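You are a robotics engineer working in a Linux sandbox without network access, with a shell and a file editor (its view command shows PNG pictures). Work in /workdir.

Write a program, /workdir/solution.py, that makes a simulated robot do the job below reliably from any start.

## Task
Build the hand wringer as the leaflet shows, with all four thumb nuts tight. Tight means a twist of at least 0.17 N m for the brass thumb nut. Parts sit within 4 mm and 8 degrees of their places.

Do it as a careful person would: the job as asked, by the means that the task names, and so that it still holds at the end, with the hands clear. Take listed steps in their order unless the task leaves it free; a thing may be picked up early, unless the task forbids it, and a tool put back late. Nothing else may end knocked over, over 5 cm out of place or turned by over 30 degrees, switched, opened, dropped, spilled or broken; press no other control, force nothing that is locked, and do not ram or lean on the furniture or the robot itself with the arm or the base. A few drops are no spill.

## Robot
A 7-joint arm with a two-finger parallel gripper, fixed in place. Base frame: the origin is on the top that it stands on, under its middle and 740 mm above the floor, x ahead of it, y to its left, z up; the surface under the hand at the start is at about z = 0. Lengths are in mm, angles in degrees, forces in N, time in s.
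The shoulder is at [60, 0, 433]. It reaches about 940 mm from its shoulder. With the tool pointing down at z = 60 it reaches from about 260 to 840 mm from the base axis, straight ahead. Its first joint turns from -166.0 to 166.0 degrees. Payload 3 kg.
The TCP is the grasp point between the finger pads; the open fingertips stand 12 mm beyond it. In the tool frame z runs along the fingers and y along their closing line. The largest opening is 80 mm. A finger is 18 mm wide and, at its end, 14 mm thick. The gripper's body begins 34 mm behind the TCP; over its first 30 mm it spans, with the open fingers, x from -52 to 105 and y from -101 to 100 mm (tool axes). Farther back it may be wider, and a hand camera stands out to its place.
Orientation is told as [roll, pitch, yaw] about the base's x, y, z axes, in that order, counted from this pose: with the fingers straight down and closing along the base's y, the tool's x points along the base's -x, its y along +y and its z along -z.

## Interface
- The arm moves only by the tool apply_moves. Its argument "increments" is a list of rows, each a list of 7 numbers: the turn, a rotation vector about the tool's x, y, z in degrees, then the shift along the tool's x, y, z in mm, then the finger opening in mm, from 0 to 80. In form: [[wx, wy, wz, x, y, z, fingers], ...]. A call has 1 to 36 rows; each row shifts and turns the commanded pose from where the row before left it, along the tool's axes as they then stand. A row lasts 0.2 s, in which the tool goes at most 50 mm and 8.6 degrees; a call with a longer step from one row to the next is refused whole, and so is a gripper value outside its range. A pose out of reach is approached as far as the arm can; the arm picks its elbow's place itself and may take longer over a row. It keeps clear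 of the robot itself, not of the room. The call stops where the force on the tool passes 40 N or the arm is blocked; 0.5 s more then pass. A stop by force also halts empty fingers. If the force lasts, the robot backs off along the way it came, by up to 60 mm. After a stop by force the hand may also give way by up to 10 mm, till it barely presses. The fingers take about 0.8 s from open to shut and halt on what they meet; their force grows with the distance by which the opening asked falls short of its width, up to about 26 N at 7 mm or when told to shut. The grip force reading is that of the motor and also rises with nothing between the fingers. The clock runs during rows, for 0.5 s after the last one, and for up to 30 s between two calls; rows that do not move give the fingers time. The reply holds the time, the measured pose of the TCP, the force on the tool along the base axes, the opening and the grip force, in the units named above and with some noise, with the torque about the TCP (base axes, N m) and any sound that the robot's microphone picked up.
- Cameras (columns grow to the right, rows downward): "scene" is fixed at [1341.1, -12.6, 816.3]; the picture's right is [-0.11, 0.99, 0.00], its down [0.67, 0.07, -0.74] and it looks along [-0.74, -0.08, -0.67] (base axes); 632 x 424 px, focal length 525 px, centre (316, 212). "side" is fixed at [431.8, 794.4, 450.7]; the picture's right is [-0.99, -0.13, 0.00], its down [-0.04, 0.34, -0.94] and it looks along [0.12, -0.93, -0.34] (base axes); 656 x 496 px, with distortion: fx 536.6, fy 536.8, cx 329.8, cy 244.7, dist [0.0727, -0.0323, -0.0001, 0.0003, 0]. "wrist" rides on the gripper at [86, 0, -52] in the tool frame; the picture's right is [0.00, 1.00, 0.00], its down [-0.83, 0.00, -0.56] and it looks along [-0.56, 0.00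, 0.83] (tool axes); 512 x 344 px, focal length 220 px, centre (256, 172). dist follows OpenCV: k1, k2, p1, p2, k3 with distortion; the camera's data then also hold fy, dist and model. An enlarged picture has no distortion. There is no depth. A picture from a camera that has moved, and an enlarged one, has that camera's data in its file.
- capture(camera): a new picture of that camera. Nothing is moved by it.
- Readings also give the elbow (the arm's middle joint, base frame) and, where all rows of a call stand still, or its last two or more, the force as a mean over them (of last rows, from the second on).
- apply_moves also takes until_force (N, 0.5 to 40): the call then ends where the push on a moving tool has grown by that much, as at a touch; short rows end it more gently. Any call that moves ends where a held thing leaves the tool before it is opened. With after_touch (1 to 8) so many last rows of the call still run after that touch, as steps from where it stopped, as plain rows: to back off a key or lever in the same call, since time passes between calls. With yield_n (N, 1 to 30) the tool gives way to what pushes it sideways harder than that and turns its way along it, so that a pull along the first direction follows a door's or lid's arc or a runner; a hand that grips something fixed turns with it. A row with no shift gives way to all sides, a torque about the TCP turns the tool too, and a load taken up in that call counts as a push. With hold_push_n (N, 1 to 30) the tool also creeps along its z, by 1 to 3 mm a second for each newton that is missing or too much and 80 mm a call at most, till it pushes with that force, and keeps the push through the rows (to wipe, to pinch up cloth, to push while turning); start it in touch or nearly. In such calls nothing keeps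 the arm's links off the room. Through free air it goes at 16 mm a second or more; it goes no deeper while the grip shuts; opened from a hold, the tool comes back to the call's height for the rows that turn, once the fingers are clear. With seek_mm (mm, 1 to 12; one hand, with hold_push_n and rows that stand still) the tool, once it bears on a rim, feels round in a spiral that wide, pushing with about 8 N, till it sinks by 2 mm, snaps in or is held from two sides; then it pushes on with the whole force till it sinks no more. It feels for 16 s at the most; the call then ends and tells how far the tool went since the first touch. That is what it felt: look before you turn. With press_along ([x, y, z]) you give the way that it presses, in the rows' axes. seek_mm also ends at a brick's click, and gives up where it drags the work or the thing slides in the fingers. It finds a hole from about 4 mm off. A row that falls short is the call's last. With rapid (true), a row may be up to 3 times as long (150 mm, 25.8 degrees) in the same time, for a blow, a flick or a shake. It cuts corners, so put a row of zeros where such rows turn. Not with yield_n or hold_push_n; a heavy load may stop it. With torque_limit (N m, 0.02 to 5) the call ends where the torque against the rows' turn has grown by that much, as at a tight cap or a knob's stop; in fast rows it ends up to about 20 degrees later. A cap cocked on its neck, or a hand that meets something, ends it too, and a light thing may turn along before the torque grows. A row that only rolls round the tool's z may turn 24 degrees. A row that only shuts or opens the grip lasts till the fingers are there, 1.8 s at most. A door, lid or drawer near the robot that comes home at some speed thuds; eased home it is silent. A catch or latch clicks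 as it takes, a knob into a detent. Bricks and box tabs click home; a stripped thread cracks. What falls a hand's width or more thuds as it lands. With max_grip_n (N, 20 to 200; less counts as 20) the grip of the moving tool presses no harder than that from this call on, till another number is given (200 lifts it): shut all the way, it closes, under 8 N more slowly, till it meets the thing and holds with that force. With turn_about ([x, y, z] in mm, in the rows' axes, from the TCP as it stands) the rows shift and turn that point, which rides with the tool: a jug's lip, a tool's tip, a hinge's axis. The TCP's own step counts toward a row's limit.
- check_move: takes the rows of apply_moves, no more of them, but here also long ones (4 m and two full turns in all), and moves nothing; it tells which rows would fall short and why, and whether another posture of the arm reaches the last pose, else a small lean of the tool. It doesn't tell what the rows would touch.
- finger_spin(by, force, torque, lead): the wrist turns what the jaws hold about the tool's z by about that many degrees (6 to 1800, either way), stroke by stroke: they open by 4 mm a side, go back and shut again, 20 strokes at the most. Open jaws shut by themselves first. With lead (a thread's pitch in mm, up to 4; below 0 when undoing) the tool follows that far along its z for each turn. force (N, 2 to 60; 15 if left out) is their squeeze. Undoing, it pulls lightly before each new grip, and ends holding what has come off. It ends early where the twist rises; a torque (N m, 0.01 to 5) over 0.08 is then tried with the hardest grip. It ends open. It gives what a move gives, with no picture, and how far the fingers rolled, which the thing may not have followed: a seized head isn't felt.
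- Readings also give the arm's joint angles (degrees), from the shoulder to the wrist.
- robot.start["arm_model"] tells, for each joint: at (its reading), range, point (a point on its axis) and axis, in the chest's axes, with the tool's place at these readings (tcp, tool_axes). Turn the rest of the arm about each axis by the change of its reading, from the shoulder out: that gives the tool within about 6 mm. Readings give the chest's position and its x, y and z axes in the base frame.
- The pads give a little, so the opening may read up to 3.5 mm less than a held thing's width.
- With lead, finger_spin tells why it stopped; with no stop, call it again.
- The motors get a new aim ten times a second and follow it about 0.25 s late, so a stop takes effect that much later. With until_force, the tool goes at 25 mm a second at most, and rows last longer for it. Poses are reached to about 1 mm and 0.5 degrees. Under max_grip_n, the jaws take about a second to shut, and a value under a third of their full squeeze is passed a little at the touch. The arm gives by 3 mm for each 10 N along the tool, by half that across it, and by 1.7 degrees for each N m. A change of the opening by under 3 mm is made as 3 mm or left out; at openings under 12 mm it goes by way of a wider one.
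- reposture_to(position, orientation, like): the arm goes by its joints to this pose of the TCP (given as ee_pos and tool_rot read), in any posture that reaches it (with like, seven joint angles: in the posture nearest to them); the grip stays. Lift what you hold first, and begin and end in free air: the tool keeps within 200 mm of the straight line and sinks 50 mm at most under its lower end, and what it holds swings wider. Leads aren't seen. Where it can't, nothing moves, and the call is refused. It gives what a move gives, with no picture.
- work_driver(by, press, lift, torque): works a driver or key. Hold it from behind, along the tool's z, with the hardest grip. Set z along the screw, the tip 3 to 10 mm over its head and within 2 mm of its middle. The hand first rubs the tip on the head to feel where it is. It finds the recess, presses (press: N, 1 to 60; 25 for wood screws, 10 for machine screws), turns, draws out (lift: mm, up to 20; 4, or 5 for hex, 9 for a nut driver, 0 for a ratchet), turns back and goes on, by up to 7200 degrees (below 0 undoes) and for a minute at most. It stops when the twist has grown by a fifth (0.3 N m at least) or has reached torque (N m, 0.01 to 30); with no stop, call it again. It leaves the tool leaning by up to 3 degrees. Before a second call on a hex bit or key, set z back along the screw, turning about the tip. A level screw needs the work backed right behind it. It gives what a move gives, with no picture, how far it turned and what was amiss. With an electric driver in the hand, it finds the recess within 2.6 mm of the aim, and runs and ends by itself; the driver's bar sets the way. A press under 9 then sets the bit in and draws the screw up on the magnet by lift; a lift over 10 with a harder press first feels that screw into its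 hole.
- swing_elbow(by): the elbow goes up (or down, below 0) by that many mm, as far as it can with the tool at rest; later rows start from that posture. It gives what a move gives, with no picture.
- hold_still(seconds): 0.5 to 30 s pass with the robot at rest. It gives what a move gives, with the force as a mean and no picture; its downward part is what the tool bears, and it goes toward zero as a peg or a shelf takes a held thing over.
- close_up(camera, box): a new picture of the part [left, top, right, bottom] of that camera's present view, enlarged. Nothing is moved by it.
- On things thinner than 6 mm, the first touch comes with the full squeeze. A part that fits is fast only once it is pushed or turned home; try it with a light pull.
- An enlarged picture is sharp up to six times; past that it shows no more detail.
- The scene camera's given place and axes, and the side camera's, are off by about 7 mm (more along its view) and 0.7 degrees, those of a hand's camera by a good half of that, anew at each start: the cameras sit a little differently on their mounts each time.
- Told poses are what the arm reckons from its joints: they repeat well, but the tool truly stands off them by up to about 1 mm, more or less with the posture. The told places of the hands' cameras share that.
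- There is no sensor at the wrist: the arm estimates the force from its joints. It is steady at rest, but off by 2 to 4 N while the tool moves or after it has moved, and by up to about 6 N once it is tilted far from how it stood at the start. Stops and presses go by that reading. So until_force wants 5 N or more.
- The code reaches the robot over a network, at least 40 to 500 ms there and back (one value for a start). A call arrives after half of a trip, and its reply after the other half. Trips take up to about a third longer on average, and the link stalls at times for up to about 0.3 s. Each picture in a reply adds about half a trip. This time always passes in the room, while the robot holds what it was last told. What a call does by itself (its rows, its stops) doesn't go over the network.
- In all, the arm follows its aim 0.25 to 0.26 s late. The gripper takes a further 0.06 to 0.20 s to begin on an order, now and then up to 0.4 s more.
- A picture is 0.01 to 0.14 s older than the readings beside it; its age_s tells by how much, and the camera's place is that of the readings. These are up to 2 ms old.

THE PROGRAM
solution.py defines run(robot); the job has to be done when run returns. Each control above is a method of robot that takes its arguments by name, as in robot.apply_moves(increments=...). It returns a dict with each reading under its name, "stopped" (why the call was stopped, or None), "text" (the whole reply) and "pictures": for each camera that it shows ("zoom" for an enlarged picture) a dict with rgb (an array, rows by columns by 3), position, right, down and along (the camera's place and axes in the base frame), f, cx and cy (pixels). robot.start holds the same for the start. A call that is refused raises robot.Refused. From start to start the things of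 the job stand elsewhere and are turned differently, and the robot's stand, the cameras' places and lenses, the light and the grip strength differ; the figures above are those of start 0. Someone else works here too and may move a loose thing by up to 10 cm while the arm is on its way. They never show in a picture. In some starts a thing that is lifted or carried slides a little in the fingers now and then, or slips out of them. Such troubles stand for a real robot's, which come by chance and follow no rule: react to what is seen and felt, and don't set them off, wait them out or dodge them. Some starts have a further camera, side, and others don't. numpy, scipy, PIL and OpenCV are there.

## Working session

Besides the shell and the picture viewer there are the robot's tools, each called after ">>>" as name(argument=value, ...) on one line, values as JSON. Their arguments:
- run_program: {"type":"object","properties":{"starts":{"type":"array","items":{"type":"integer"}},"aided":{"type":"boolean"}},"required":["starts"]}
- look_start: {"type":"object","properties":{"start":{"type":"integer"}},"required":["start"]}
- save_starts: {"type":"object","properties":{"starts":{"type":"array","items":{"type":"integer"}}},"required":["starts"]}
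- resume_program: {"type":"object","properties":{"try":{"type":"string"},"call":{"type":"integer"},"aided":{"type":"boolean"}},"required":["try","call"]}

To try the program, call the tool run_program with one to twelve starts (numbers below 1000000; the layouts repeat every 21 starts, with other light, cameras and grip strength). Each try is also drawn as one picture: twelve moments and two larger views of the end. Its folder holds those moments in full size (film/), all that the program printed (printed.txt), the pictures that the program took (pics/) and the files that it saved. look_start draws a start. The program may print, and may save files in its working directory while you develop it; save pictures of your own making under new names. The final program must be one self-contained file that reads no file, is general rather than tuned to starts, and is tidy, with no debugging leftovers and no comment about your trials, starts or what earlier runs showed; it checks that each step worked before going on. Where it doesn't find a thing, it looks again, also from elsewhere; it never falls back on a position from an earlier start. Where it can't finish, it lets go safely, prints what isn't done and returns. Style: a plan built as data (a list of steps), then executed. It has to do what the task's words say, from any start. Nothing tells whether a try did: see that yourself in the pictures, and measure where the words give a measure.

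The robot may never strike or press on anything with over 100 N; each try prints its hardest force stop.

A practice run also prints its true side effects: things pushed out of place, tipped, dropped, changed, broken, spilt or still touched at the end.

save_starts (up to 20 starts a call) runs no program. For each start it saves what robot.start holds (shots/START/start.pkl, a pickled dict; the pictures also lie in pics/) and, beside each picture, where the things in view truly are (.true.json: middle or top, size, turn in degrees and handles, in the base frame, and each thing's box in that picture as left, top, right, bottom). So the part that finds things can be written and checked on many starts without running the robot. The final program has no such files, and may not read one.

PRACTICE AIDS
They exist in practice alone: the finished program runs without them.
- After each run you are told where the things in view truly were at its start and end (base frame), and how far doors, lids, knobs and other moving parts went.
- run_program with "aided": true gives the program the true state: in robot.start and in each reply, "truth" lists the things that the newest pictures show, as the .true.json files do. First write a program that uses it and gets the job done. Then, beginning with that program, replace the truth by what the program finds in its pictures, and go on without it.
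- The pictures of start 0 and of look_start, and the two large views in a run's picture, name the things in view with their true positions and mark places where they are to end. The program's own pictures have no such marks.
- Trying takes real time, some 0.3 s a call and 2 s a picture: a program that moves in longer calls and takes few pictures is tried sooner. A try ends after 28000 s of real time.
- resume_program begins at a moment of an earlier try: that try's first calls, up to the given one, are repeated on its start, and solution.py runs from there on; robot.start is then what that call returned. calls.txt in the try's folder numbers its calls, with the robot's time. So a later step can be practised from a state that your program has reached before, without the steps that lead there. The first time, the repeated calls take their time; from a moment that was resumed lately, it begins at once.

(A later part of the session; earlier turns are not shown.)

```bash
cd /workdir; cat src/10_geometry.py src/20_parts.py
```

```text
"""Builds the hand wringer that the leaflet shows.

Every part is a small model of boxes and rods. The models are fitted to the wrist camera's pictures to
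find the parts, on the table and in the jaws, and they keep the arm's moves clear of everything.
"""
import collections
import contextlib
import functools
import itertools
from dataclasses import dataclass
from typing import NamedTuple

import cv2
import numpy as np
from scipy.optimize import least_squares
from scipy.spatial import ConvexHull
from scipy.spatial.transform import Rotation

# ---------------------------------------------------------------- poses (4 x 4, mm and degrees)

X, Y, Z = np.eye(3)
DOWN = np.diag([-1.0, 1.0, -1.0])


def unit(vector):
    return vector / np.linalg.norm(vector)


def spin(vector):
    """The rotation matrix of a rotation vector in degrees."""
    return cv2.Rodrigues(np.radians(np.asarray(vector, float)))[0]


def spin_of(matrix):
    return Rotation.from_matrix(matrix[:3, :3]).as_rotvec(degrees=True)


def pose(at=(0, 0, 0), turn=None):
    T = np.eye(4)
    T[:3, 3] = at
    if turn is not None:
        T[:3, :3] = turn
    return T


def flat(x, y, z=0.0, yaw=0.0):
    return pose((x, y, z), spin(yaw * Z))


def twist(v):
    return pose(v[:3], spin(v[3:6]))


def inverse(T):
    return pose(-T[:3, :3].T @ T[:3, 3], T[:3, :3].T)


def carry(T, points):
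    return np.asarray(points, float) @ T[:3, :3].T + T[:3, 3]


def shifted(T, by):
    return pose(T[:3, 3] + by, T[:3, :3])


def turned(T, turn, about):
    """A pose after a turn, a rotation vector, about a point."""
    return pose(about + spin(turn) @ (T[:3, 3] - about), spin(turn) @ T[:3, :3])


def yaw_of(T):
    return np.degrees(np.arctan2(T[1, 0], T[0, 0]))


def levelled(T, z):
    return flat(T[0, 3], T[1, 3], z, yaw_of(T))


def wrap(angle, period=360.0):
    return (angle + period / 2) % period - period / 2


def apart(A, B):
    """The distance and the angle between two poses."""
    return np.linalg.norm(A[:3, 3] - B[:3, 3]), np.linalg.norm(spin_of(inverse(A) @ B))


def between(A, B, share):
    return pose(A[:3, 3] + share * (B[:3, 3] - A[:3, 3]), A[:3, :3] @ spin(share * spin_of(inverse(A) @ B)))


class Shape:
    """A body made of boxes and rods, with the edges that a camera can see on it."""

    def __init__(self, step=1.5):
        self.step = step
        self.boxes, self.rods, self.outlined = [], [], []
        self.points, self.tangents = np.zeros((0, 3)), np.zeros((0, 3))

    def _add(self, points, tangents):
        self.points = np.vstack([self.points, points])
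        self.tangents = np.vstack([self.tangents, np.broadcast_to(tangents, points.shape)])

    def _along(self, a, b):
        length = np.linalg.norm(b - a)
        count = int(np.clip(length / self.step, 1, 10 + length / (4 * self.step)))
        return a + np.outer((np.arange(count) + 0.75) / (count + 0.5), b - a), (b - a) / length

    def line(self, a, b):
        self._add(*self._along(np.array(a, float), np.array(b, float)))

    def rectangle(self, x0, x1, y0, y1, z):
        corners = [(x0, y0, z), (x1, y0, z), (x1, y1, z), (x0, y1, z)]
        for k in range(4):
            self.line(corners[k - 1], corners[k])

    def circle(self, centre, radius, axis=2):
        angle = np.linspace(0, 2 * np.pi, max(16, int(2 * np.pi * radius / self.step)), endpoint=False)
        u, v = np.eye(3)[(axis + 1) % 3], np.eye(3)[(axis + 2) % 3]
        cos, sin = np.cos(angle)[:, None], np.sin(angle)[:, None]
        self._add(np.array(centre) + radius * (cos * u + sin * v), cos * v - sin * u)

    def box(self, xs, ys, zs, top=False, uprights=False):
        self.boxes.append(np.sort([xs, ys, zs], axis=1).T.astype(float))
        if top:
            self.rectangle(*xs, *ys, zs[1])
        if uprights:
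            for x in xs:
                for y in ys:
                    self.line((x, y, zs[0]), (x, y, zs[1]))

    def bar(self, xs, ys, zs, inset, drop):
        """A box whose upper and lower edges are chamfered."""
        (x0, x1), (y0, y1) = sorted(xs), sorted(ys)
        self.box(xs, ys, (zs[0] + drop, zs[1] - drop), top=True, uprights=True)
        self.box((x0 + inset, x1 - inset), (y0 + inset, y1 - inset), zs, top=True)
        self.rectangle(x0, x1, y0, y1, zs[0] + drop)
        self.rectangle(x0 + inset, x1 - inset, y0 + inset, y1 - inset, zs[0])

    def rod(self, start, axis, length, radius, outline=True):
        """A cylinder that runs from start along one of the body's axes."""
        rod = (np.array(start, float) + min(length, 0) * np.eye(3)[axis], axis, abs(length), radius)
        self.rods.append(rod)
        if outline:
            self.outlined.append(rod)

    def skin(self):
        """Points spread over the body's surfaces."""
        def spread(low, high):
            return np.linspace(low, high, int(np.clip((high - low) / 3.5 + 2, 2, 36)))

        points = []
        for low, high in self.boxes:
            grid = np.stack(np.meshgrid(*map(spread, low, high)), -1).reshape(-1, 3)
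            points.append(grid[((grid == low) | (grid == high)).any(1)])
        for start, axis, length, radius in self.rods:
            u, v, w = np.roll(np.eye(3), -axis - 1, 0)
            angle = spread(0, 2 * np.pi * radius)[:, None] / radius
            ring = radius * (np.cos(angle) * u + np.sin(angle) * v)
            points += [start + ring + h * w for h in spread(0, length)]
            points += [start + ring / 2 + h * w for h in (0, length)]
        return np.vstack(points)

    def hull(self):
        """The points at which the body stands out farthest."""
        return self.skin[ConvexHull(self.skin).vertices]

    def core(self):
        """Points inside the body."""
        points = np.random.default_rng(0).uniform(self.corners[0], self.corners[-1], (6000, 3))
        return points[self.distance(points) < -1][:400]

    def corners(self):
        """The corners of the box round the whole body."""
        return np.array(list(itertools.product(*zip(self.skin.min(0), self.skin.max(0)))))

    @property
    def middle(self):
        """The point of the body's z axis at half its height."""
        return self.corners.mean(0) * Z

    def edges(self, eye):
        """Edge points and their directions, with the outlines of the rods as seen from eye."""
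        points, tangents = [self.points], [self.tangents]
        for start, axis, length, radius in self.outlined:
            e = np.eye(3)[axis]
            u = (eye - start) * (1 - e)
            distance = max(np.linalg.norm(u), 1e-6)
            cos = min(radius / distance, 1.0)
            for side in (-1, 1):
                a = start + radius / distance * (cos * u + side * np.sqrt(1 - cos * cos) * np.cross(e, u))
                line, tangent = self._along(a, a + length * e)
                points.append(line)
                tangents.append(np.broadcast_to(tangent, line.shape))
        return np.vstack(points), np.vstack(tangents)

    def hides(self, points, eye, slack=0.25):
        """Which of the points this body covers, seen from eye; both in the body's frame."""
        way = eye - points
        way = np.where(np.abs(way) < 1e-9, 1e-9, way)
        hidden = np.zeros(len(points), bool)
        for low, high in self.boxes:
            a, b = (low + slack - points) / way, (high - slack - points) / way
            hidden |= np.maximum(np.minimum(a, b).max(1), 0) < np.minimum(np.maximum(a, b).min(1), 1)
        for start, axis, length, radius in self.rods:
            across = np.arange(3) != axis
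            p, w = (points - start)[:, across], way[:, across]
            ww, pw = (w * w).sum(1), (p * w).sum(1)
            square = pw * pw - ww * ((p * p).sum(1) - (radius - slack) ** 2)
            root = np.sqrt(np.maximum(square, 0))
            a = (start[axis] + slack - points[:, axis]) / way[:, axis]
            b = a + (length - 2 * slack) / way[:, axis]
            enter = np.maximum(np.maximum(np.minimum(a, b), (-pw - root) / ww), 0)
            hidden |= (square > 0) & (enter < np.minimum(np.minimum(np.maximum(a, b), (root - pw) / ww), 1))
        return hidden

    def solids(self):
        """Boxes and rods alike: the order of their axes, their middles, their half sizes and their radii."""
        solids = [((0, 1, 2), (low + high) / 2, (high - low) / 2, 0) for low, high in self.boxes]
        for start, axis, length, radius in self.rods:
            order = np.roll((0, 1, 2), -axis - 1)
            solids.append((order, start[order] + length / 2 * Z, length / 2 * Z, radius))
        order, *sizes = map(np.array, zip(*solids))
        return order.T, *(size.T[..., None].astype(np.float32) for size in sizes)

    def distance(self, points):
        """The signed distance of each point from the body."""
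        def join(a, b):
            return np.sqrt(np.maximum(a, 0) ** 2 + np.maximum(b, 0) ** 2) + np.minimum(np.maximum(a, b), 0)

        order, middles, halves, radii = self.solids
        u, v, w = np.abs(points.T.astype(np.float32)[order] - middles) - halves
        return join(join(u, v) - radii, w).min(0)

    def patches(self):
        """The skin in patches that reach 14 mm from their middles: the middles, and the patch of each point."""
        cells, patch = np.unique(np.round(self.skin / 16), axis=0, return_inverse=True)
        return 16 * cells, patch.ravel()

    def gap(self, other, place, most):
        """How far another body at this place in the body's frame keeps from it, up to most."""
        corners = carry(place, other.corners)
        if (corners.max(0) < self.corners[0] - most).any() or (corners.min(0) > self.corners[-1] + most).any():
            return most
        middles, patch = other.patches
        rough = self.distance(carry(place, middles))
        near = rough - 14 < min(most, rough.min() + 14)
        return self.distance(carry(place, other.skin[near[patch]])).min(initial=most)


# ---------------------------------------------------------------- the parts, the hand and the furniture

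SIDES = (-1, 1)
STUD_TOP = 150.0
ROLLER_PITCH = 72.0


def frame_shape():
    s = Shape(2.0)
    s.box((-132, 132), (-75, 75), (0, 8))
    s.box((-130, 130), (-73, 73), (8, 10))
    s.rectangle(-131.7, 131.7, -74.7, 74.7, 8.6)
    for a in SIDES:
        s.box((a * 105, a * 119), (-12.4, 12.4), (10, 20), top=True)
        s.line((a * 105, -34, 10), (a * 105, 34, 10))
        s.box((-40, 40), (a * 28.5, a * 32.5), (10, 14))
        s.box((a * 92.5, a * 96.5), (-15, 15), (10, 14))
        for b in SIDES:
            s.box((a * 105, a * 119), (b * 12.4, b * 34), (10, 122), top=True, uprights=True)
            s.box((a * 106.7, a * 117.3), (b * 14.1, b * 32.3), (121, 125.2), top=True)
            s.rod((a * 112, b * 25, 125.2), 2, 22.8, 3.0)
            s.rod((a * 112, b * 25, 147), 2, 3, 2.0, outline=False)
            s.circle((a * 112, b * 25, STUD_TOP), 2.0)
            s.rod((a * 70, b * 54, 10), 2, 38, 8.1)
            s.circle((a * 70, b * 54, 48), 8.1)
            s.rod((a * 70, b * 54, 48), 2, 7, 3.5)
            s.rod((a * 70, b * 54, 54), 2, 3, 2.6, outline=False)
            s.circle((a * 70, b * 54, 57), 2.6)
    return s


def tray_shape():
    s = Shape(2.0)
    s.box((-90, 90), (-26, 26), (0, 3))
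    for a in SIDES:
        s.box((a * 89, a * 92), (-26, 26), (1.5, 13))
        s.box((-90, 90), (a * 25, a * 28), (1.5, 13))
        for x, y, z in ((91.7, 27.7, 13.3), (89.2, 25.2, 13.6), (91.7, 27.7, 1.0)):
            s.line((a * x, -21, z), (a * x, 21, z))
            s.line((-85, a * y, z), (85, a * y, z))
    return s


def block_shape(upper):
    s = Shape(1.0)
    s.bar((-7.45, 7.45), (-12, 12), (0, 14), 0.45, 0.7)
    for a in SIDES:
        s.bar((a * 7.45, a * 11.4), (-17, 17), (3, 14) if upper else (0, 11), 0.45, 0.7)
    if upper:
        s.rod((0, 0, 14), 2, 6.5, 2.95)
        s.circle((0, 0, 22), 2.25)
    return s


def roller_shape(crank):
    s = Shape(2.0)
    s.rod((-96, 0, 0), 0, 192, 18)
    for a in SIDES:
        s.circle((a * 96, 0, 0), 18, axis=0)
        for start, end, radius in ((97, 104, 14), (104, 118.5, 12)):
            s.rod((a * start, 0, 0), 0, a * (end - start), radius)
            s.circle((a * end, 0, 0), radius, axis=0)
    if crank:
        s.rod((119, 0, 0), 0, 21, 5)
        s.rod((142, 0, 0), 0, 4, 36)
        s.rod((148, 0, -26), 0, 28, 7, outline=False)
        for x, radius in ((140, 34), (142, 36), (146, 36)):
            s.circle((x, 0, 0), radius, axis=0)
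    return s


def ring_shape(radius, height, chamfer, hole, hub=0):
    s = Shape(1.0)
    s.rod((0, 0, hub + chamfer), 2, height - hub - 2 * chamfer, radius)
    s.rod((0, 0, hub), 2, height - hub, radius - chamfer, outline=False)
    s.rod((0, 0, 0), 2, height, 6.5, outline=False)
    for r, z in ((radius, hub + chamfer), (radius, height - chamfer), (radius - chamfer, hub), (radius - chamfer, height),
                 (hole, 0), (hole, height), *[(6.5, 0)] * bool(hub)):
        s.circle((0, 0, z), r)
    return s


def plate_shape(x, y, holes, radius):
    s = Shape(1.5)
    s.box((-x, x), (-y, y), (0.3, 9.9), top=True, uprights=True)
    s.rectangle(-x, x, -y, y, 0.3)
    for a in SIDES:
        s.circle((*(a * np.array(holes)), 10), radius)
    return s


def rack_shape():
    s = Shape()
    s.box((-64, 64), (-8, 8), (0, 12))
    for a in SIDES:
        s.box((a * 64, a * 76), (-62, 62), (0, 22))
        for y in (-62, -17, 10, 55):
            s.box((a * 64, a * 76), (y, y + 7), (22, 35))
    return s


def leaflet_shape():
    """A leaning sheet on a prop; y runs back from its lower edge."""
    s = Shape(5.0)
    corners = [(-210, 0, 2), (210, 0, 2), (210, 151, 263), (-210, 151, 263)]
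    for k in range(4):
        s.line(corners[k - 1], corners[k])
    for y in range(0, 150, 10):
        s.box((-210, 210), (y + 10, y + 22), (1.74 * y, 1.74 * y + 17))
    s.box((-210, 210), (163, 165), (0, 260))
    return s


def stand_shape():
    """The robot's own foot and column."""
    s = Shape()
    s.box((-190, 149), (-130, 216), (66, 101))
    s.box((-100, 132), (-95, 95), (101, 125))
    for x, z, length, radius in ((0, 0, 12, 122), (0, 12, 54, 110), (60, 101, 140, 84), (60, 241, 260, 70)):
        s.rod((x, 0, z), 2, length, radius, outline=False)
    return s


def shoulder_shape():
    """The room in which the robot's shoulder turns."""
    s = Shape()
    s.rod((60, 0, 365), 2, 160, 125, outline=False)
    return s


@functools.cache
def hand_shape(opening, whole=True):
    """The gripper in the tool's frame: its fingers alone, or whole with the camera and the wrist."""
    s = Shape()
    for a in SIDES:
        for inner, outer, z0, z1 in ((0, 14, -6, 12), (8, 18, -10, -5), (10, 21, -14, -10), (12, 24, -18, -14),
                                     (14, 26.5, -34, -18)):
            s.box((-9, 9), (a * (opening / 2 + inner), a * (opening / 2 + outer)), (z0, z1))
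    if whole:
        for xs, half, zs in (((-19, 19), 101, (-48, -34)), ((-25, 25), 103, (-140, -48)), ((-32, 32), 35, (-100, -62)),
                             ((-53, -31), 17, (-93, -42)), ((24, 80), 8, (-106, -68)),
                             ((74, 106), 16, (-64, -43)), ((78, 118), 16, (-90, -58))):
            s.box(xs, (-half, half), zs)
        s.rod((0, 0, -100), 2, -180, 50, outline=False)
    return s


@dataclass(eq=False)
class Grip:
    """The tool's pose in a part's frame, and the same without its roll about the part's x.

    The part is taken as it lies on one of FACES, and laid down turned as lay tells, with so many quarter turns left.
    """
    tool: np.ndarray
    upright: np.ndarray
    width: float
    pitch: float
    cost: float
    face: int = 0
    lay: tuple = (0, 0, 0)
    left: int = 0


def grips(width, yaws, tips, pitches=(0, 15, -15, 30, 40, 47, 52), shifts=(0,), rolls=(0,), cost=0.0):
    """Ways to hold a part, the first of each choice being the best.

    The finger tips stand at the height tips; pitch raises the camera's side, and shift moves the
    jaws toward that side.
    """
    found = []
    for yaw, pitch, shift, roll in itertools.product(yaws, pitches, shifts, rolls):
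        height = tips + 12 * np.cos(np.radians(pitch)) + 9 * abs(np.sin(np.radians(pitch)))
        tool = flat(0, 0, 0, yaw) @ pose((-shift, 0, height), DOWN @ spin(pitch * Y))
        found.append(Grip(twist((0, 0, 0, roll, 0, 0)) @ tool, tool, width, pitch,
                          cost + abs(pitch - pitches[0]) + abs(shift - shifts[0]) + 2 * abs(roll)))
    return found


@dataclass(eq=False)
class Kind:
    """A part looks the same after a turn by period about its z and by flip about its x (0 if round); it lies at the height rest."""
    name: str
    shape: Shape
    colour: tuple = ()
    period: float = 180
    grips: tuple = ()
    flip: float = 360
    rest: float = 0.0

    @property
    def size(self):
        return np.ptp(self.shape.corners, axis=0).max()


# Colours beside the table's: the ranges of log(red / green), log(green / blue) and log(green).
GREEN = ((-3, -0.15), (0.02, 1), (-3, 0.3))
BLUE = ((-3, -0.2), (-2, -0.12), (-2, 0.5))
RED = ((0.55, 3), (-0.4, 0.4), (-3, 0.5))
BRASS = ((-0.1, 0.55), (0.42, 3), (-2, 2))
BLACK = ((-0.13, 0.13), (-0.15, 0.2), (-4, -0.55))
WOOD = ((0.01, 0.25), (0.13, 0.42), (-0.1, 1))
PALE = ((-0.09, 0.1), (-0.1, 0.26), (0.18, 2))

ALONG, ACROSS, ROUND = (0, 180), (90, -90), range(0, 360, 15)
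LEANS = (0, 6, -6, 11, -11)

FRAME = Kind("frame", frame_shape(), GREEN)
RACK = Kind("rack", rack_shape())
LEAFLET = Kind("leaflet", leaflet_shape(), PALE, 360)
STAND = Kind("stand", stand_shape())
TRAY = Kind("drip tray", tray_shape(), PALE, 180, grips(56, ALONG, 4.5, (20, 30, 10, 42), (0, 10, 27, -15, -28, -45, -65)))
LOWER_BLOCK = Kind("lower block", block_shape(False), BRASS, 180,
                   grips(22.8, ACROSS, 2.5) + grips(34, ALONG, 2.5, cost=20))
UPPER_BLOCK = Kind("upper block", block_shape(True), BLACK, 180,
                   grips(22.8, ACROSS, 6.5) + grips(34, ALONG, 4.5, cost=20))
CRANK_ROLLER = Kind("crank roller", roller_shape(True), PALE, 360,
                    grips(36, (180,), -10, (25, 18, 12), (18, 3, 33), LEANS)
                    + grips(36, (0,), -10, (25, 18, 12), (-18, -3, -33), LEANS)
                    + grips(36, (0,), -7, (6, 0), (-28, -38), (11, -11, 13, -13, 15, -15), cost=50), 0, 40)
TOP_ROLLER = Kind("top roller", roller_shape(False), BLUE, 180, grips(36, ALONG, -10, (25, 18, 12), (13, 26, -8, -22), LEANS), 0, 40)
BUFFER = Kind("rubber buffer", ring_shape(9.48, 16, 1.2, 4.46), RED, 0, grips(19, ROUND, 3.5), 180)
YOKE = Kind("yoke", plate_shape(8.85, 35.9, (0, 25), 3.7), GREEN, 180,
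            grips(18, ACROSS, 2.5) + grips(18, ACROSS, 2.5, shifts=(24, -24), cost=60) + grips(72, ALONG, 2.5, cost=60), 180)
NUT = Kind("thumb nut", ring_shape(11.8, 14, 0.8, 3.45, hub=4), BRASS, 0, grips(23.5, ROUND, 3.5))
BOARD = Kind("feed board", plate_shape(94.8, 18.85, (70, 0), 4.1), WOOD, 180,
             grips(38, ALONG, 3.5, (0, 15), (0, 15, -15, 35, -35)), 180)
ROLLERS = (CRANK_ROLLER, TOP_ROLLER)
HAULS = grips(36, ALONG, -10, (0, 20, -13, 26, 35), (0, 25, -25, 48, -48, 89, -89), (0, 7, -7, 14, -14))  # on the top roller, to draw the rack


FACES = ((0, 0, 0), (180, 0, 0), (90, 0, 0), (-90, 0, 0), (0, 90, 0), (0, -90, 0))
PAD = np.array(list(itertools.product(range(-8, 9, 2), (0,), range(-6, 12, 2))))


def lying(shape, turn):
    """The place of a shape that lies on the table over the origin, turned by this rotation vector."""
    place = pose(turn=spin(turn)) @ pose(-shape.middle)
    return shifted(place, -carry(place, shape.hull)[:, 2].min() * Z)


def laying(shape, grip):
    """The place over the origin at which a shape is let go: as low as it and the hand can come."""
    place = lying(shape, grip.lay)
    return shifted(place, max(0, 2 - carry(place @ grip.tool, hand_shape(round(grip.width + 12)).hull)[:, 2].min()) * Z)


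@functools.cache
def holds(kind):
    """Ways to hold a part on whichever face it lies, to lay it elsewhere; the best first.

    Where that brings it nearer to upright, the hand swings from one end of its pitch to the other,
    and the part falls the rest of a quarter turn; an upturned tray is swung end over end.
    """
    def turns_left(turn):
        return round(1 - (abs(turn[2, 2]) if kind.flip == 180 else turn[2, 2]))

    shape, found = kind.shape, []
    for face, turn in enumerate(FACES[:3] if not kind.period else FACES):
        place = lying(shape, turn)
        for yaw in ROUND if not kind.period and face < 2 else ALONG + ACROSS:
            length, width, height = np.ptp(carry(flat(0, 0, 0, -yaw) @ place, shape.hull), axis=0)
            shifts = (0, 4, 8, -4, *(a * shift for shift in range(14, int(length / 2) - 2, 12) for a in SIDES))
            for tips in {max(2.5, height - 20), max(2.5, height - 8)} if width < 73 else ():
                for grip in grips(width, (yaw,), tips, (0, 15, -15, -29, 30, 40, 46, 51), shifts):
                    end_over = (kind, face) == (TRAY, 1) and grip.pitch < 0 and grip.tool[:2, 3] @ grip.tool[:2, 0] > 50
                    hinge, grip.tool = grip.tool[:3, 1], inverse(place) @ grip.tool
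                    touch = min((shape.distance(carry(grip.tool, PAD + a * (width / 2 - 0.6) * Y)) < 0).sum() for a in SIDES)
                    swing = 121 * end_over if kind.size > 100 else (-29 if grip.pitch > 0 else 51) - grip.pitch
                    lean, tipped = 90 - abs(swing), spin(swing * hinge) @ spin(turn)
                    grip.face, grip.lay, grip.left = face, turn, turns_left(place)
                    if turns_left(tipped) < grip.left and lean < (12 if turns_left(tipped) else 24):
                        grip.lay, grip.left, grip.cost = spin_of(tipped), turns_left(tipped), grip.cost - abs(grip.pitch) + lean
                    drop = carry(laying(shape, grip), shape.hull)[:, 2].min()
                    grip.cost += 35 + 150 * grip.left + 3 * drop + max(0, 20 - touch) + width / 4
                    if touch >= 5:
                        found.append(grip)
    return sorted(found, key=lambda grip: grip.cost)


@dataclass(eq=False)
class Thing:
    """A thing at its place; seat is its place on the frame, once it is built in."""
    kind: Kind
    place: np.ndarray
    seat: np.ndarray = None

    @property
    def racked(self):
        return self.kind in ROLLERS and abs(self.place[2, 3] - self.kind.rest) < 1 and self.place[2, 2] > 0.9999


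@dataclass
class Load:
    """A thing in the jaws, its pose in the tool's frame, where it lay, and through how many setbacks it is still held."""
    thing: Thing
    in_hand: np.ndarray
    grip: Grip = None
    origin: np.ndarray = None
    tries: int = 0


class Setback(Exception):
    """A step went otherwise than planned."""
```

```bash
cd /workdir; cat src/30_vision.py src/40_arm.py
```

```text
# ---------------------------------------------------------------- fitting shapes to pictures

def in_sight(points, eye, bodies):
    """Which of the points none of the bodies (shapes and their places) hides from the eye."""
    seen = np.ones(len(points), bool)
    for shape, place in bodies:
        into = inverse(place)
        local, local_eye = carry(into, points), carry(into, eye)
        near = seen & ((np.maximum(local, local_eye) > shape.corners[0]) & (np.minimum(local, local_eye) < shape.corners[-1])).all(1)
        if near.any():
            seen[near] = ~shape.hides(local[near], local_eye)
    return seen


class View:
    """A picture and its camera; mount is the correction to the camera's told place.

    table holds the table's hues. fill tells for each pixel how much it looks like what is sought, and covers are
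    the bodies that may hide that.
    """

    def __init__(self, picture, mount=np.eye(4)):
        self.rgb = np.asarray(picture["rgb"])
        self.f, self.centre = picture["f"], np.array([picture["cx"], picture["cy"]]) - 0.5
        axes = np.array([picture["right"], picture["down"], picture["along"]], float).T
        self.told = pose(picture["position"], Rotation.from_matrix(axes).as_matrix())
        self.camera = self.told @ mount
        self.size = np.array(self.rgb.shape[1::-1])
        self.tone = cv2.GaussianBlur(np.sqrt(self.rgb.astype(np.float32) + 6), (0, 0), 0.8)
        self.grain = 1.5 * np.median(np.linalg.norm(self.tone[:, 2:] - self.tone[:, :-2], axis=2)) / 2 + 0.02
        self.table, self.fill, self.covers = None, None, []

    def pixels(self, points):
        """Pixels of points given in the camera's frame."""
        return self.centre + self.f * points[..., :2] / np.maximum(points[..., 2:], 1.0)

    def project(self, points):
        return self.pixels(carry(inverse(self.camera), points))

    def on_level(self, pixels, z):
        """Where the rays through these pixels meet the level z."""
        flat_rays = (np.asarray(pixels, float) - self.centre) / self.f
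        rays = np.concatenate([flat_rays, np.ones_like(flat_rays[..., :1])], -1) @ self.camera[:3, :3].T
        return self.camera[:3, 3] + rays * (z - self.camera[2, 3]) / np.minimum(rays[..., 2:], -1e-3)

    def inside(self, pixels, margin=0):
        return ((pixels >= margin) & (pixels <= self.size - 1 - margin)).all(-1)

    def hues(self):
        """log(red / green), log(green / blue) and log(green) of each pixel."""
        red, green, blue = cv2.split(np.log(cv2.GaussianBlur(self.rgb.astype(np.float32), (0, 0), 0.7) + 8))
        return cv2.merge([red - green, green - blue, green])

    def gauge(self, table, bodies):
        """Finds how light the table, which has about these hues, is round each pixel; the bodies are left out."""
        pixels = np.stack(np.meshgrid(*(np.arange(4, n, 8) for n in self.size)), -1)
        hues, free = self.hues[4::8, 4::8], np.ones(self.rgb.shape[:2], bool)
        for shape, place in bodies:
            free &= ~self.silhouette(shape, place, 3)
        free = free[4::8, 4::8] & (np.abs(hues[..., :2] - table[:2]) < 0.08).all(-1)
        nodes, samples = self.on_level(pixels[1::4, 1::4], 0), self.on_level(pixels[free], 0)
        lights = np.r_[hues[free][:, 2], table[2]]
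        near = np.linalg.norm(nodes[..., None, :] - samples, axis=-1) < 100
        order = np.argsort(lights)
        sums = np.concatenate([near, np.full((*near.shape[:2], 1), 12)], -1)[..., order].cumsum(-1)
        light = lights[order][(sums < sums[..., -1:] / 2).sum(-1)].astype(np.float32)
        self.table = np.dstack(np.broadcast_arrays(*table[:2], cv2.resize(light, self.size.tolist()))).astype(np.float32)

    def likeness(self, colour):
        """How much each pixel looks like a colour, from 0 to 1; brass may also mirror a lamp."""
        (low, high), hues = np.array(colour, np.float32).T, self.hues - self.table
        like = np.clip(0.5 + (np.minimum(hues - low, high - hues) / np.float32([0.06, 0.06, 0.2])).min(2), 0, 1)
        if colour is BRASS:
            like[(self.hues[..., 2] > self.hues[..., 2].max() - 0.05) & (hues[..., 2] > 0.35)] = 1
        return like

    def shows(self, points):
        """Which of the points are in the picture and not covered."""
        return self.inside(self.project(points)) & in_sight(points, self.camera[:3, 3], self.covers)

    def at(self, image, points):
        """The values of an image at the pixels of the points."""
        columns, rows = np.clip(np.round(self.project(points)), 0, self.size - 1).astype(int).T
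        return image[rows, columns]

    def sample(self, image, pixels):
        pixels = pixels.astype(np.float32)
        return cv2.remap(image, pixels[..., 0], pixels[..., 1], cv2.INTER_LINEAR, borderMode=cv2.BORDER_REPLICATE)

    def cover(self, bodies):
        """Names the bodies (shapes and their places) that may hide what is looked for."""
        self.covers = []
        for shape, place in bodies:
            pixels = self.project(carry(place, shape.corners))
            if (pixels.max(0) > 0).all() and (pixels.min(0) < self.size).all():
                self.covers.append((shape, place))

    def outline(self, shape, to_camera, margin=3):
        """The edge points of a shape that are in sight, their pixels and the edges' normals there."""
        eye = inverse(to_camera)[:3, 3]
        points, tangents = shape.edges(eye)
        seen = carry(to_camera, points)
        pixels = self.pixels(seen)
        along = self.pixels(carry(to_camera, points + 0.1 * tangents)) - pixels
        length = np.linalg.norm(along, axis=1)
        keep = self.inside(pixels, margin) & (seen[:, 2] > 20) & (length > 0.02 * self.f / np.abs(seen[:, 2]))
        keep[keep] = ~shape.hides(points[keep], eye)
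        keep[keep] = in_sight(carry(self.camera, seen[keep]), self.camera[:3, 3], self.covers)
        along = along[keep] / length[keep, None]
        return points[keep], pixels[keep], np.stack([-along[:, 1], along[:, 0]], 1)

    def profiles(self, pixels, normals, reach):
        """How sharply the picture changes across each edge point, from -reach to reach pixels beside it."""
        steps = np.arange(-reach - 1, reach + 2)[None, :, None]
        along = np.stack([normals[:, 1], -normals[:, 0]], 1)
        strip = sum(self.sample(self.tone, (pixels + k * along)[:, None] + steps * normals[:, None]) for k in (-1.5, 0, 1.5))
        return np.linalg.norm(strip[:, 2:] - strip[:, :-2], axis=2) / (6 * self.grain)

    def outward(self, shape, to_camera, points, pixels, normals):
        """For the edge points on a shape's silhouette, which way of the normal leads off it (1 or -1); else 0."""
        back, aside = inverse(to_camera), 0.9 * normals / carry(to_camera, points)[:, 2:]
        rays = np.vstack([(pixels - self.centre) / self.f + side * aside for side in SIDES])
        hit = shape.hides(carry(back, 2000 * np.c_[rays, np.ones(len(rays))]), back[:3, 3], 0).reshape(2, -1)
        return hit[0].astype(int) - hit[1]

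    def ridges(self, pixels, normals, outward, reach):
        """The candidates for an edge beside each point: their offsets and their weights, from 0 to 1.

        A silhouette edge counts little where the sought colour lies outside it.
        """
        g = self.profiles(pixels, normals, reach + 3)
        left, middle, right = g[:, 2:-4], g[:, 3:-3], g[:, 4:-2]
        peak = (middle >= left) & (middle > right)
        offsets = np.arange(-reach, reach + 1) + peak * 0.5 * (right - left) / np.maximum(2 * middle - left - right, 1e-6)
        height = np.maximum(middle - 0.7 * np.minimum(g[:, :-6], g[:, 6:]), 0) ** 2
        fill = self.sample(self.fill, pixels[:, None] + np.arange(-reach - 3, reach + 4)[None, :, None] * normals[:, None])
        wrong = np.maximum(outward[:, None] * (fill[:, 6:] - fill[:, :-6]), 0)
        return offsets, peak * height / (height + 4.0) * (1 - 0.95 * wrong)

    def edge_maps(self, scale):
        """For each of eight directions, how much like an edge across it the picture is, shrunk by scale."""
        tone = cv2.resize(self.tone, None, fx=1 / scale, fy=1 / scale, interpolation=cv2.INTER_AREA)
        gx, gy = (cv2.Sobel(tone, cv2.CV_32F, *order, scale=1 / 8) for order in ((1, 0), (0, 1)))
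        slopes = np.array([np.linalg.norm(gx * np.cos(a) + gy * np.sin(a), axis=2) for a in np.arange(8) * np.pi / 8])
        square = np.maximum(slopes - 1.5 * np.roll(slopes, 4, 0), 0) ** 2
        maps = (square / (square + max(0.25, 2 * self.grain / scale) ** 2)).astype(np.float32)
        return np.pad([cv2.GaussianBlur(m, (0, 0), 0.7) for m in maps], ((0, 0), (1, 1), (1, 1)))

    def silhouette(self, shape, place, margin=0):
        """Which pixels the hull of a shape takes up, widened by margin pixels."""
        mask = np.zeros(self.rgb.shape[:2], np.uint8)
        outline = cv2.convexHull(np.clip(self.project(carry(place, shape.hull)), -5000, 5000).astype(np.int32))
        cv2.fillPoly(mask, [outline], 1)
        cv2.polylines(mask, [outline], True, 1, 2 * margin + 1)
        return mask > 0


def grid(spans, step):
    """All shifts up to the spans, step apart."""
    return np.stack(np.meshgrid(*(step * np.arange(-int(s / step), int(s / step) + 1) for s in spans)), -1).reshape(-1, len(spans))


def rater(shape, view, near, shifts, step):
    """A function that tells how well the shape fits a view's edges and colour at a place, moved by each of the shifts."""
    into = inverse(view.camera)
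    blur = 0.6 * step * view.f / carry(into, near)[2]
    scale = max(1.0, blur)
    maps = view.edge_maps(scale)
    limit = np.array(maps.shape[:0:-1]) - 1
    moves = (shifts @ into[:3, :3].T).astype(np.float32)[:, None]

    def rate(place):
        outline = view.outline(shape, into @ place, margin=-len(view.rgb) / 2)
        count = len(outline[0])
        if count < 8:
            return np.zeros(len(shifts))
        points, pixels, normals = (part[np.linspace(0, count - 1, min(count, 140)).astype(int)] for part in outline)
        outward = view.outward(shape, into @ place, points, pixels, normals)
        bins = np.round(np.arctan2(normals[:, 1], normals[:, 0]) * 8 / np.pi).astype(int) % 8
        pixels, core = (view.pixels(carry(into @ place, p).astype(np.float32) + moves) for p in (points, shape.core[:60]))
        cells = np.clip((pixels + 0.5) / scale + 1, 0, limit).astype(int)
        off = outward[:, None] * normals * (1 + blur)
        rim = (view.sample(view.fill, pixels - off) - view.sample(view.fill, pixels + off)).sum(1) / (np.abs(outward).sum() + 5)
        return maps[bins, cells[..., 1], cells[..., 0]].mean(1) + (view.sample(view.fill, core).mean(1) + rim) / 2

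    return rate


def search(shape, views, places, shifts, step, keep):
    """The places, each moved by any of the shifts (step mm apart), at which the shape best fits the views."""
    raters, found, best = [rater(shape, view, places[0][:3, 3], shifts, step) for view in views], [], []
    for place in places:
        scores = sum(rate(place) for rate in raters)
        found += [(scores[k], shifted(place, shifts[k])) for k in np.argsort(scores)[-12:]]
    for _, place in sorted(found, key=lambda pair: -pair[0]):
        if len(best) < keep and all(np.abs(carry(place - other, shape.corners)).max() > 1.6 * step for other in best):
            best.append(place)
    return best


def adjust(shape, views, to_camera, sigma, reach, start=0.0):
    """Finds the parameters x, near 0 as sigma tells, with which the shape lies on the edges in the views.

    to_camera(x, k) gives the shape's pose in the camera of view k; at x = start it is up to reach mm off.
    Returns x and the share of the shape's edges that were found.
    """
    sigma = np.asarray(sigma, float)
    x = np.zeros(len(sigma)) + start
    found = count = 0
    for blur in np.r_[reach / 2 * 0.65 ** np.arange(7), 0, 0]:
        normal, pull = np.diag(1 / sigma ** 2), -x / sigma ** 2
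        found = count = 0
        for k, view in enumerate(views):
            into = to_camera(x, k)
            points, pixels, normals = view.outline(shape, into)
            if len(points) < 4:
                continue
            width = np.clip(blur * view.f / carry(into, points)[:, 2], 0.9, 12)
            outward = view.outward(shape, into, points, pixels, normals)
            offsets, weights = view.ridges(pixels, normals, outward, int(2.5 * width.max()) + 1)
            found += (weights * (np.abs(offsets) < 1.5)).max(1).sum()
            count += len(points)
            weights = weights * np.exp(-0.5 * (offsets / width[:, None]) ** 2)
            total = weights.sum(1)
            miss = (weights * offsets).sum(1) / (total + 1e-6)
            trust = total / (total + 0.3) / (1.0 + width) ** 2
            J = np.stack([((view.pixels(carry(to_camera(x + step, k), points)) - pixels) * normals).sum(1) * 100
                          for step in 0.01 * np.eye(len(x))], 1)
            normal += J.T @ (J * trust[:, None])
            pull += J.T @ (miss * trust)
        x += np.linalg.solve(normal, pull)
    return x, found / (count + 10)


# ---------------------------------------------------------------- the arm

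WRIST = (0, 0, -207)


class Arm:
    """The arm's kinematics, its readings and its moves; aim is the pose that it was last told."""

    def __init__(self, robot):
        self.robot = robot
        model, start = robot.start["arm_model"], robot.start
        chest = pose(start["chest position"], np.array(start["chest axes"], float).T)
        self.at, self.points = np.array(model["at"], float), carry(chest, model["point"])
        self.axes = np.array(model["axis"], float) @ chest[:3, :3].T
        self.axes /= np.linalg.norm(self.axes, axis=1, keepdims=True)
        self.end = chest @ pose(model["tcp"], Rotation.from_matrix(np.array(model["tool_axes"], float).T).as_matrix())
        self.low, self.high = np.array(model["range"], float).T + [[2], [-2]]
        self.low[3], self.low[4], self.high[4] = 35, -100, 100
        self.mid_roll, self.opening = (self.low[6] + self.high[6]) / 2, 80.0
        self.read(start)

    def read(self, reply, aim=None):
        self.tool = pose(reply["ee_pos"], Rotation.from_euler("xyz", reply["tool_rot"], degrees=True).as_matrix() @ DOWN)
        self.joints, self.width = np.array(reply["joint angles"], float), reply["width"]
        self.aim = self.tool if aim is None or reply["stopped"] or apart(aim, self.tool)[0] > 10 else aim
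        self.reply, self.at_rest = reply, False
        return reply["stopped"]

    def forward(self, joints):
        """The tool's pose at these joint angles, and a point and the direction of each joint's axis."""
        turn, shift = np.eye(3), np.zeros(3)
        points, axes = np.zeros((7, 3)), np.zeros((7, 3))
        for k in range(7):
            points[k], axes[k] = turn @ self.points[k] + shift, turn @ self.axes[k]
            turn = turn @ spin(self.axes[k] * (joints[k] - self.at[k]))
            shift = points[k] - turn @ self.points[k]
        return pose(shift, turn) @ self.end, points, axes

    def solve(self, goal, joints):
        """Joint angles near the given ones that reach the goal with the elbow upright, or None; a straight wrist may lean a little."""
        def error(q):
            tool, points, axes = self.forward(q)
            turn = cv2.Rodrigues(goal[:3, :3] @ tool[:3, :3].T)[0].ravel()
            jacobian = np.radians(np.vstack([np.cross(axes, tool[:3, 3] - points).T, 300 * axes.T]))
            return np.r_[goal[:3, 3] - tool[:3, 3], 300 * turn], jacobian

        q, damping, stiffness = np.clip(joints, self.low, self.high), 0.3, np.array([1, 1, 1, 1, 4, 1, 1.0])
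        q[0], q[2] = q[0] + q[2] * np.cos(np.radians(q[1])), 0
        miss, jacobian = error(q)
        for _ in range(40):
            if miss @ miss < 0.01:
                return q
            free = np.array([1, 1, 0, 1, 1, 1, 1.0])
            for _ in range(3):
                J = jacobian * free
                step = np.linalg.solve(J.T @ J + np.diag(damping * stiffness), J.T @ miss)
                stuck = ((q <= self.low) & (step < 0)) | ((q >= self.high) & (step > 0))
                if not stuck.any():
                    break
                free[stuck] = 0
            trial = np.clip(q + step * min(1, 25 / (np.abs(step).max() + 1e-9)), self.low, self.high)
            new_miss, new_jacobian = error(trial)
            if new_miss @ new_miss < 0.99 * miss @ miss:
                q, miss, jacobian, damping = trial, new_miss, new_jacobian, max(damping / 4, 1e-3)
            elif damping > 100:
                break
            else:
                damping *= 20
        return q if np.linalg.norm(miss[:3]) < 0.2 and np.linalg.norm(miss[3:]) < 10 else None

    def posture(self, goal):
        """Joint angles that reach the goal with the elbow upright, or None."""
        wrist = carry(goal, WRIST) - self.points[0]
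        bearing = np.degrees(np.arctan2(wrist[1], wrist[0]))
        roll = self.mid_roll + wrap(bearing - np.degrees(np.arctan2(-goal[0, 1], goal[1, 1])) - self.mid_roll)
        return self.solve(goal, np.array([bearing, 25, 0, 115, 0, 40, roll]))

    def at_ease(self, joints):
        """Whether every joint has some play left."""
        return np.minimum(joints - self.low, self.high - joints).min() > 5

    def balls(self, joints):
        """The centres of balls of LINK_RADIUS that cover the elbow and the forearm."""
        _, points, axes = self.forward(joints)
        forearm = [points[4] - along * axes[4] for along in (0, 70, 140, 210, 280)]
        return np.array([points[3], points[5] + 55 * axes[5], points[5] - 55 * axes[5], *forearm])

    def height(self, joints):
        """How high the elbow or the forearm stands."""
        return self.balls(joints)[:, 2].max()

    def slide(self, goal, mm=40.0, opening=None, **options):
        """Moves the tool straight to the goal, mm a row; returns why it was stopped, if it was."""
        self.opening = self.opening if opening is None else float(opening)
        distance, angle = apart(self.aim, goal)
        count = int(max(distance / mm, angle / min(8, mm / 3))) + 1
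        poses = [between(self.aim, goal, k / count) for k in range(count + 1)]
        steps = [inverse(a) @ b for a, b in zip(poses, poses[1:])]
        rows = [[*spin_of(step).tolist(), *step[:3, 3].tolist(), self.opening] for step in steps]
        for k in range(0, count, 36):
            if self.read(self.robot.apply_moves(increments=rows[k:k + 36], **options), poses[min(k + 36, count)]):
                break
        return self.reply["stopped"]

    def swing(self, joints):
        """Moves to a posture by the joints, or where that is refused by short slides; returns why it was stopped, if it was."""
        start, goal = self.joints, self.forward(joints)[0]
        angles = Rotation.from_matrix(goal[:3, :3] @ DOWN).as_euler("xyz", degrees=True)
        with contextlib.suppress(self.robot.Refused):
            return self.read(self.robot.reposture_to(position=goal[:3, 3].tolist(), orientation=angles.tolist(),
                                                     like=joints.tolist()), goal)
        for posture in np.linspace(start, joints, int(np.abs(joints - start).max() / 15) + 2)[1:]:
            tool = self.forward(posture)[0]
            if self.slide(tool, 15) or apart(self.tool, tool)[0] > 10:
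                return self.reply["stopped"] or "it fell short"
        return None

    def seek(self):
        """Feels round for a hole below, pressing lightly, and sinks into it."""
        self.read(self.robot.apply_moves(increments=[[0, 0, 0, 0, 0, 0, self.opening]] * 5, hold_push_n=8, seek_mm=5,
                                         press_along=(-self.tool[2, :3]).tolist()))

    def drag(self, shift):
        """Moves the tool by a shift while it presses down lightly."""
        self.slide(shifted(self.tool, shift), 4, hold_push_n=6, press_along=(-self.tool[2, :3]).tolist())
        self.aim = self.tool

    def roll(self, *strokes):
        """Rolls the tool about its z, for each stroke by so many degrees with the jaws at its opening."""
        rows = []
        for degrees, self.opening in strokes:
            count, still = int(abs(degrees) / 23.5) + 1, [0, 0, 0, 0, 0, 0, self.opening]
            rows += [still] + [[0, 0, degrees / count, 0, 0, 0, self.opening]] * count + [still] * 2
        return self.read(self.robot.apply_moves(increments=rows), self.aim @ flat(0, 0, 0, sum(s[0] for s in strokes)))

    def resists(self, torque):
        """Shuts the jaws and rolls the tool a little; tells whether this torque stopped it at once."""
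        self.jaws(0)
        self.settle()
        start = self.tool
        stopped = self.read(self.robot.apply_moves(increments=[[0, 0, 3, 0, 0, 0, 0]] * 8, torque_limit=torque))
        return bool(stopped) and apart(start, self.tool)[1] < 10

    def settle(self):
        if not self.at_rest:
            self.read(self.robot.hold_still(seconds=0.5), self.aim)
            self.at_rest = True

    def jaws(self, opening):
        self.opening = float(opening)
        self.read(self.robot.apply_moves(increments=[[0, 0, 0, 0, 0, 0, self.opening]]), self.aim)


# ---------------------------------------------------------------- what stands where, and ways between

LINK_RADIUS = 66.0
HEADROOM = 785.0  # the elbow stays this low, for the shelf over the bench
SHELF = 110.0  # and a raised wrist goes no farther than this behind the frame
WALL = 260.0


class Scene:
    """The things that are known, and how far the arm keeps from them."""

    def __init__(self, arm, things):
        self.arm, self.things = arm, list(things)

    def all_of(self, kind):
        return [thing for thing in self.things if thing.kind is kind]

    @property
    def frame(self):
        return self.all_of(FRAME)[0]

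    def loose(self, kind):
        return [thing for thing in self.all_of(kind) if thing.seat is None]

    def add(self, thing):
        """Notes a thing; the rack lies under the two rollers, with its y toward the top roller."""
        self.things.append(thing)
        rollers = [roller for kind in ROLLERS for roller in self.loose(kind) if roller.racked]
        if thing.racked and self.all_of(RACK):
            rack = self.all_of(RACK)[0]
            places = [thing.place @ flat(0, side * ROLLER_PITCH / 2, -thing.kind.rest, yaw) for side in SIDES for yaw in ALONG]
            rack.place = min(places, key=lambda place: sum(apart(place, rack.place)))
        elif len(rollers) == 2 and not self.all_of(RACK):
            crank, top = (roller.place for roller in rollers)
            side = np.sign((inverse(top) @ crank)[1, 3])
            self.things.append(Thing(RACK, levelled(top @ flat(0, side * ROLLER_PITCH / 2, 0, 90 + 90 * side), 0)))

    def riders(self):
        """The rack and the rollers on it."""
        return [*self.all_of(RACK), *(roller for kind in ROLLERS[::-1] for roller in self.loose(kind) if roller.racked)]

    def strewn(self):
        """The loose parts that are not on the rack."""
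        return [thing for thing in self.things if thing.kind.grips and thing.seat is None and not thing.racked]

    def move(self, thing, place):
        """Notes a new place of a thing, and of what lies on it or under it."""
        motion, riders = place @ inverse(thing.place), self.riders()
        for other in riders if thing in riders else [thing]:
            other.place = motion @ other.place

    def move_frame(self, place):
        self.frame.place = place
        for thing in self.things:
            if thing.seat is not None:
                thing.place = place @ thing.seat

    def look_alikes(self, view, kind):
        """The pixels of a view that known things take up which may show a kind's colour."""
        mask = np.zeros(view.rgb.shape[:2], bool)
        for thing in self.things:
            if thing.kind.colour is kind.colour or thing.kind in (STAND, LEAFLET) or (thing.kind, kind) == (CRANK_ROLLER, BOARD):
                mask |= view.silhouette(thing.kind.shape, thing.place, 1)
        return mask

    def distance(self, points):
        """How far each point keeps from the things and from the table."""
        return np.min([points[:, 2]] + [t.kind.shape.distance(carry(inverse(t.place), points)) for t in self.things], 0)

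    def gap(self, shape, place, skip=(), table=True):
        """How far a body keeps from the things and from the table, up to 30 mm."""
        gap = min(30.0, carry(place, shape.hull)[:, 2].min()) if table else 30.0
        into = inverse(place)
        for thing in self.things:
            if thing not in skip and gap > -1:
                gap = shape.gap(thing.kind.shape, into @ thing.place, gap)
        return gap

    def elbow_room(self, joints):
        """How far the elbow and the forearm keep from the table, the stand, the frame, the leaflet and the wall behind it."""
        balls = self.arm.balls(joints)
        gaps = [balls[:, 2].min() - 20, STAND.shape.distance(balls[1:5]).min() + 12]
        gaps += [FRAME.shape.distance(carry(inverse(frame.place), balls[1:5])).min() for frame in self.all_of(FRAME)]
        for leaflet in self.all_of(LEAFLET):
            points = carry(inverse(leaflet.place), balls)
            gaps += [LEAFLET.shape.distance(points).min(), WALL - points[:, 1].max()]
        return min(gaps) - LINK_RADIUS

    def clearance(self, joints, opening, load=None):
        """How far the arm, the hand and the load keep from everything."""
        tool, skip = self.arm.forward(joints)[0], [load.thing] if load else []
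        gap = min(self.elbow_room(joints), self.gap(hand_shape(round(opening)), tool, skip))
        return min(gap, self.gap(load.thing.kind.shape, tool @ load.in_hand, skip)) if load else gap

    def climb(self, joints, height, room):
        """Postures on a way of straight lines from this one up to the height, or None; room tells a posture's clearance."""
        arm = self.arm
        tool = arm.forward(joints)[0]
        outward = unit((tool[:3, 3] - arm.points[0]) * (1, 1, 0))
        rise, wanted = (height - tool[2, 3]) * Z, min(10, room(joints) - 1)
        bends = [(), (rise / 3,), (rise * 2 / 3,), (-60 * tool[:3, 2],), (40 * outward,), (80 * outward,)]
        for bend, out in itertools.product(bends, (0, 40, 80, 130)):
            if bend and bend[0] @ outward > out + 1:
                continue
            corners, postures = [tool, *(shifted(tool, shift) for shift in (*bend, rise + out * outward))], [joints]
            for a, b in zip(corners, corners[1:]):
                count, q = int(apart(a, b)[0] / 12) + 1, postures[-1]
                for k in range(count):
                    q = arm.solve(between(a, b, (k + 1) / count), q)
                    if q is None or room(q) < wanted:
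                        break
                else:
                    postures.append(q)
                    continue
                break
            else:
                return postures
        return None

    def route(self, goal, opening, load=None):
        """A way to the goal posture: postures to slide up through, and postures to swing to and slide down through."""
        arm = self.arm

        def room(joints):
            return self.clearance(joints, opening, load)

        @functools.cache
        def column(end, height):
            joints = (arm.joints, goal)[end]
            if not height:
                return [joints] if room(joints) > 14 else None
            return self.climb(joints, height, room) if arm.forward(joints)[0][2, 3] < height - 20 else None

        def swing_is_free(a, b):
            floor = min(arm.forward(a)[0][2, 3], arm.forward(b)[0][2, 3]) - 40
            count = int(np.abs((b - a) * (1, 1, 1, 1, 0.6, 0.6, 0.4)).max() / 1.5) + 2
            ends = np.array([room(a), room(b)])
            for share in sorted(np.arange(1, count) / count, key=lambda s: abs(s - 0.5)):
                joints = a + share * (b - a)
                wanted = min(22, (ends - 2 + count * np.array([share, 1 - share])).min())
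                if arm.forward(joints)[0][2, 3] < floor or arm.height(joints) > HEADROOM + 4 or room(joints) < wanted:
                    return False
            return True

        for heights in sorted(itertools.product((0, 215, 290, 370), repeat=2), key=lambda pair: (max(pair), sum(pair))):
            up, down = column(0, heights[0]), column(1, heights[1])
            if up and down and swing_is_free(up[-1], down[-1]):
                return up[1:], down[::-1]
        return None
```

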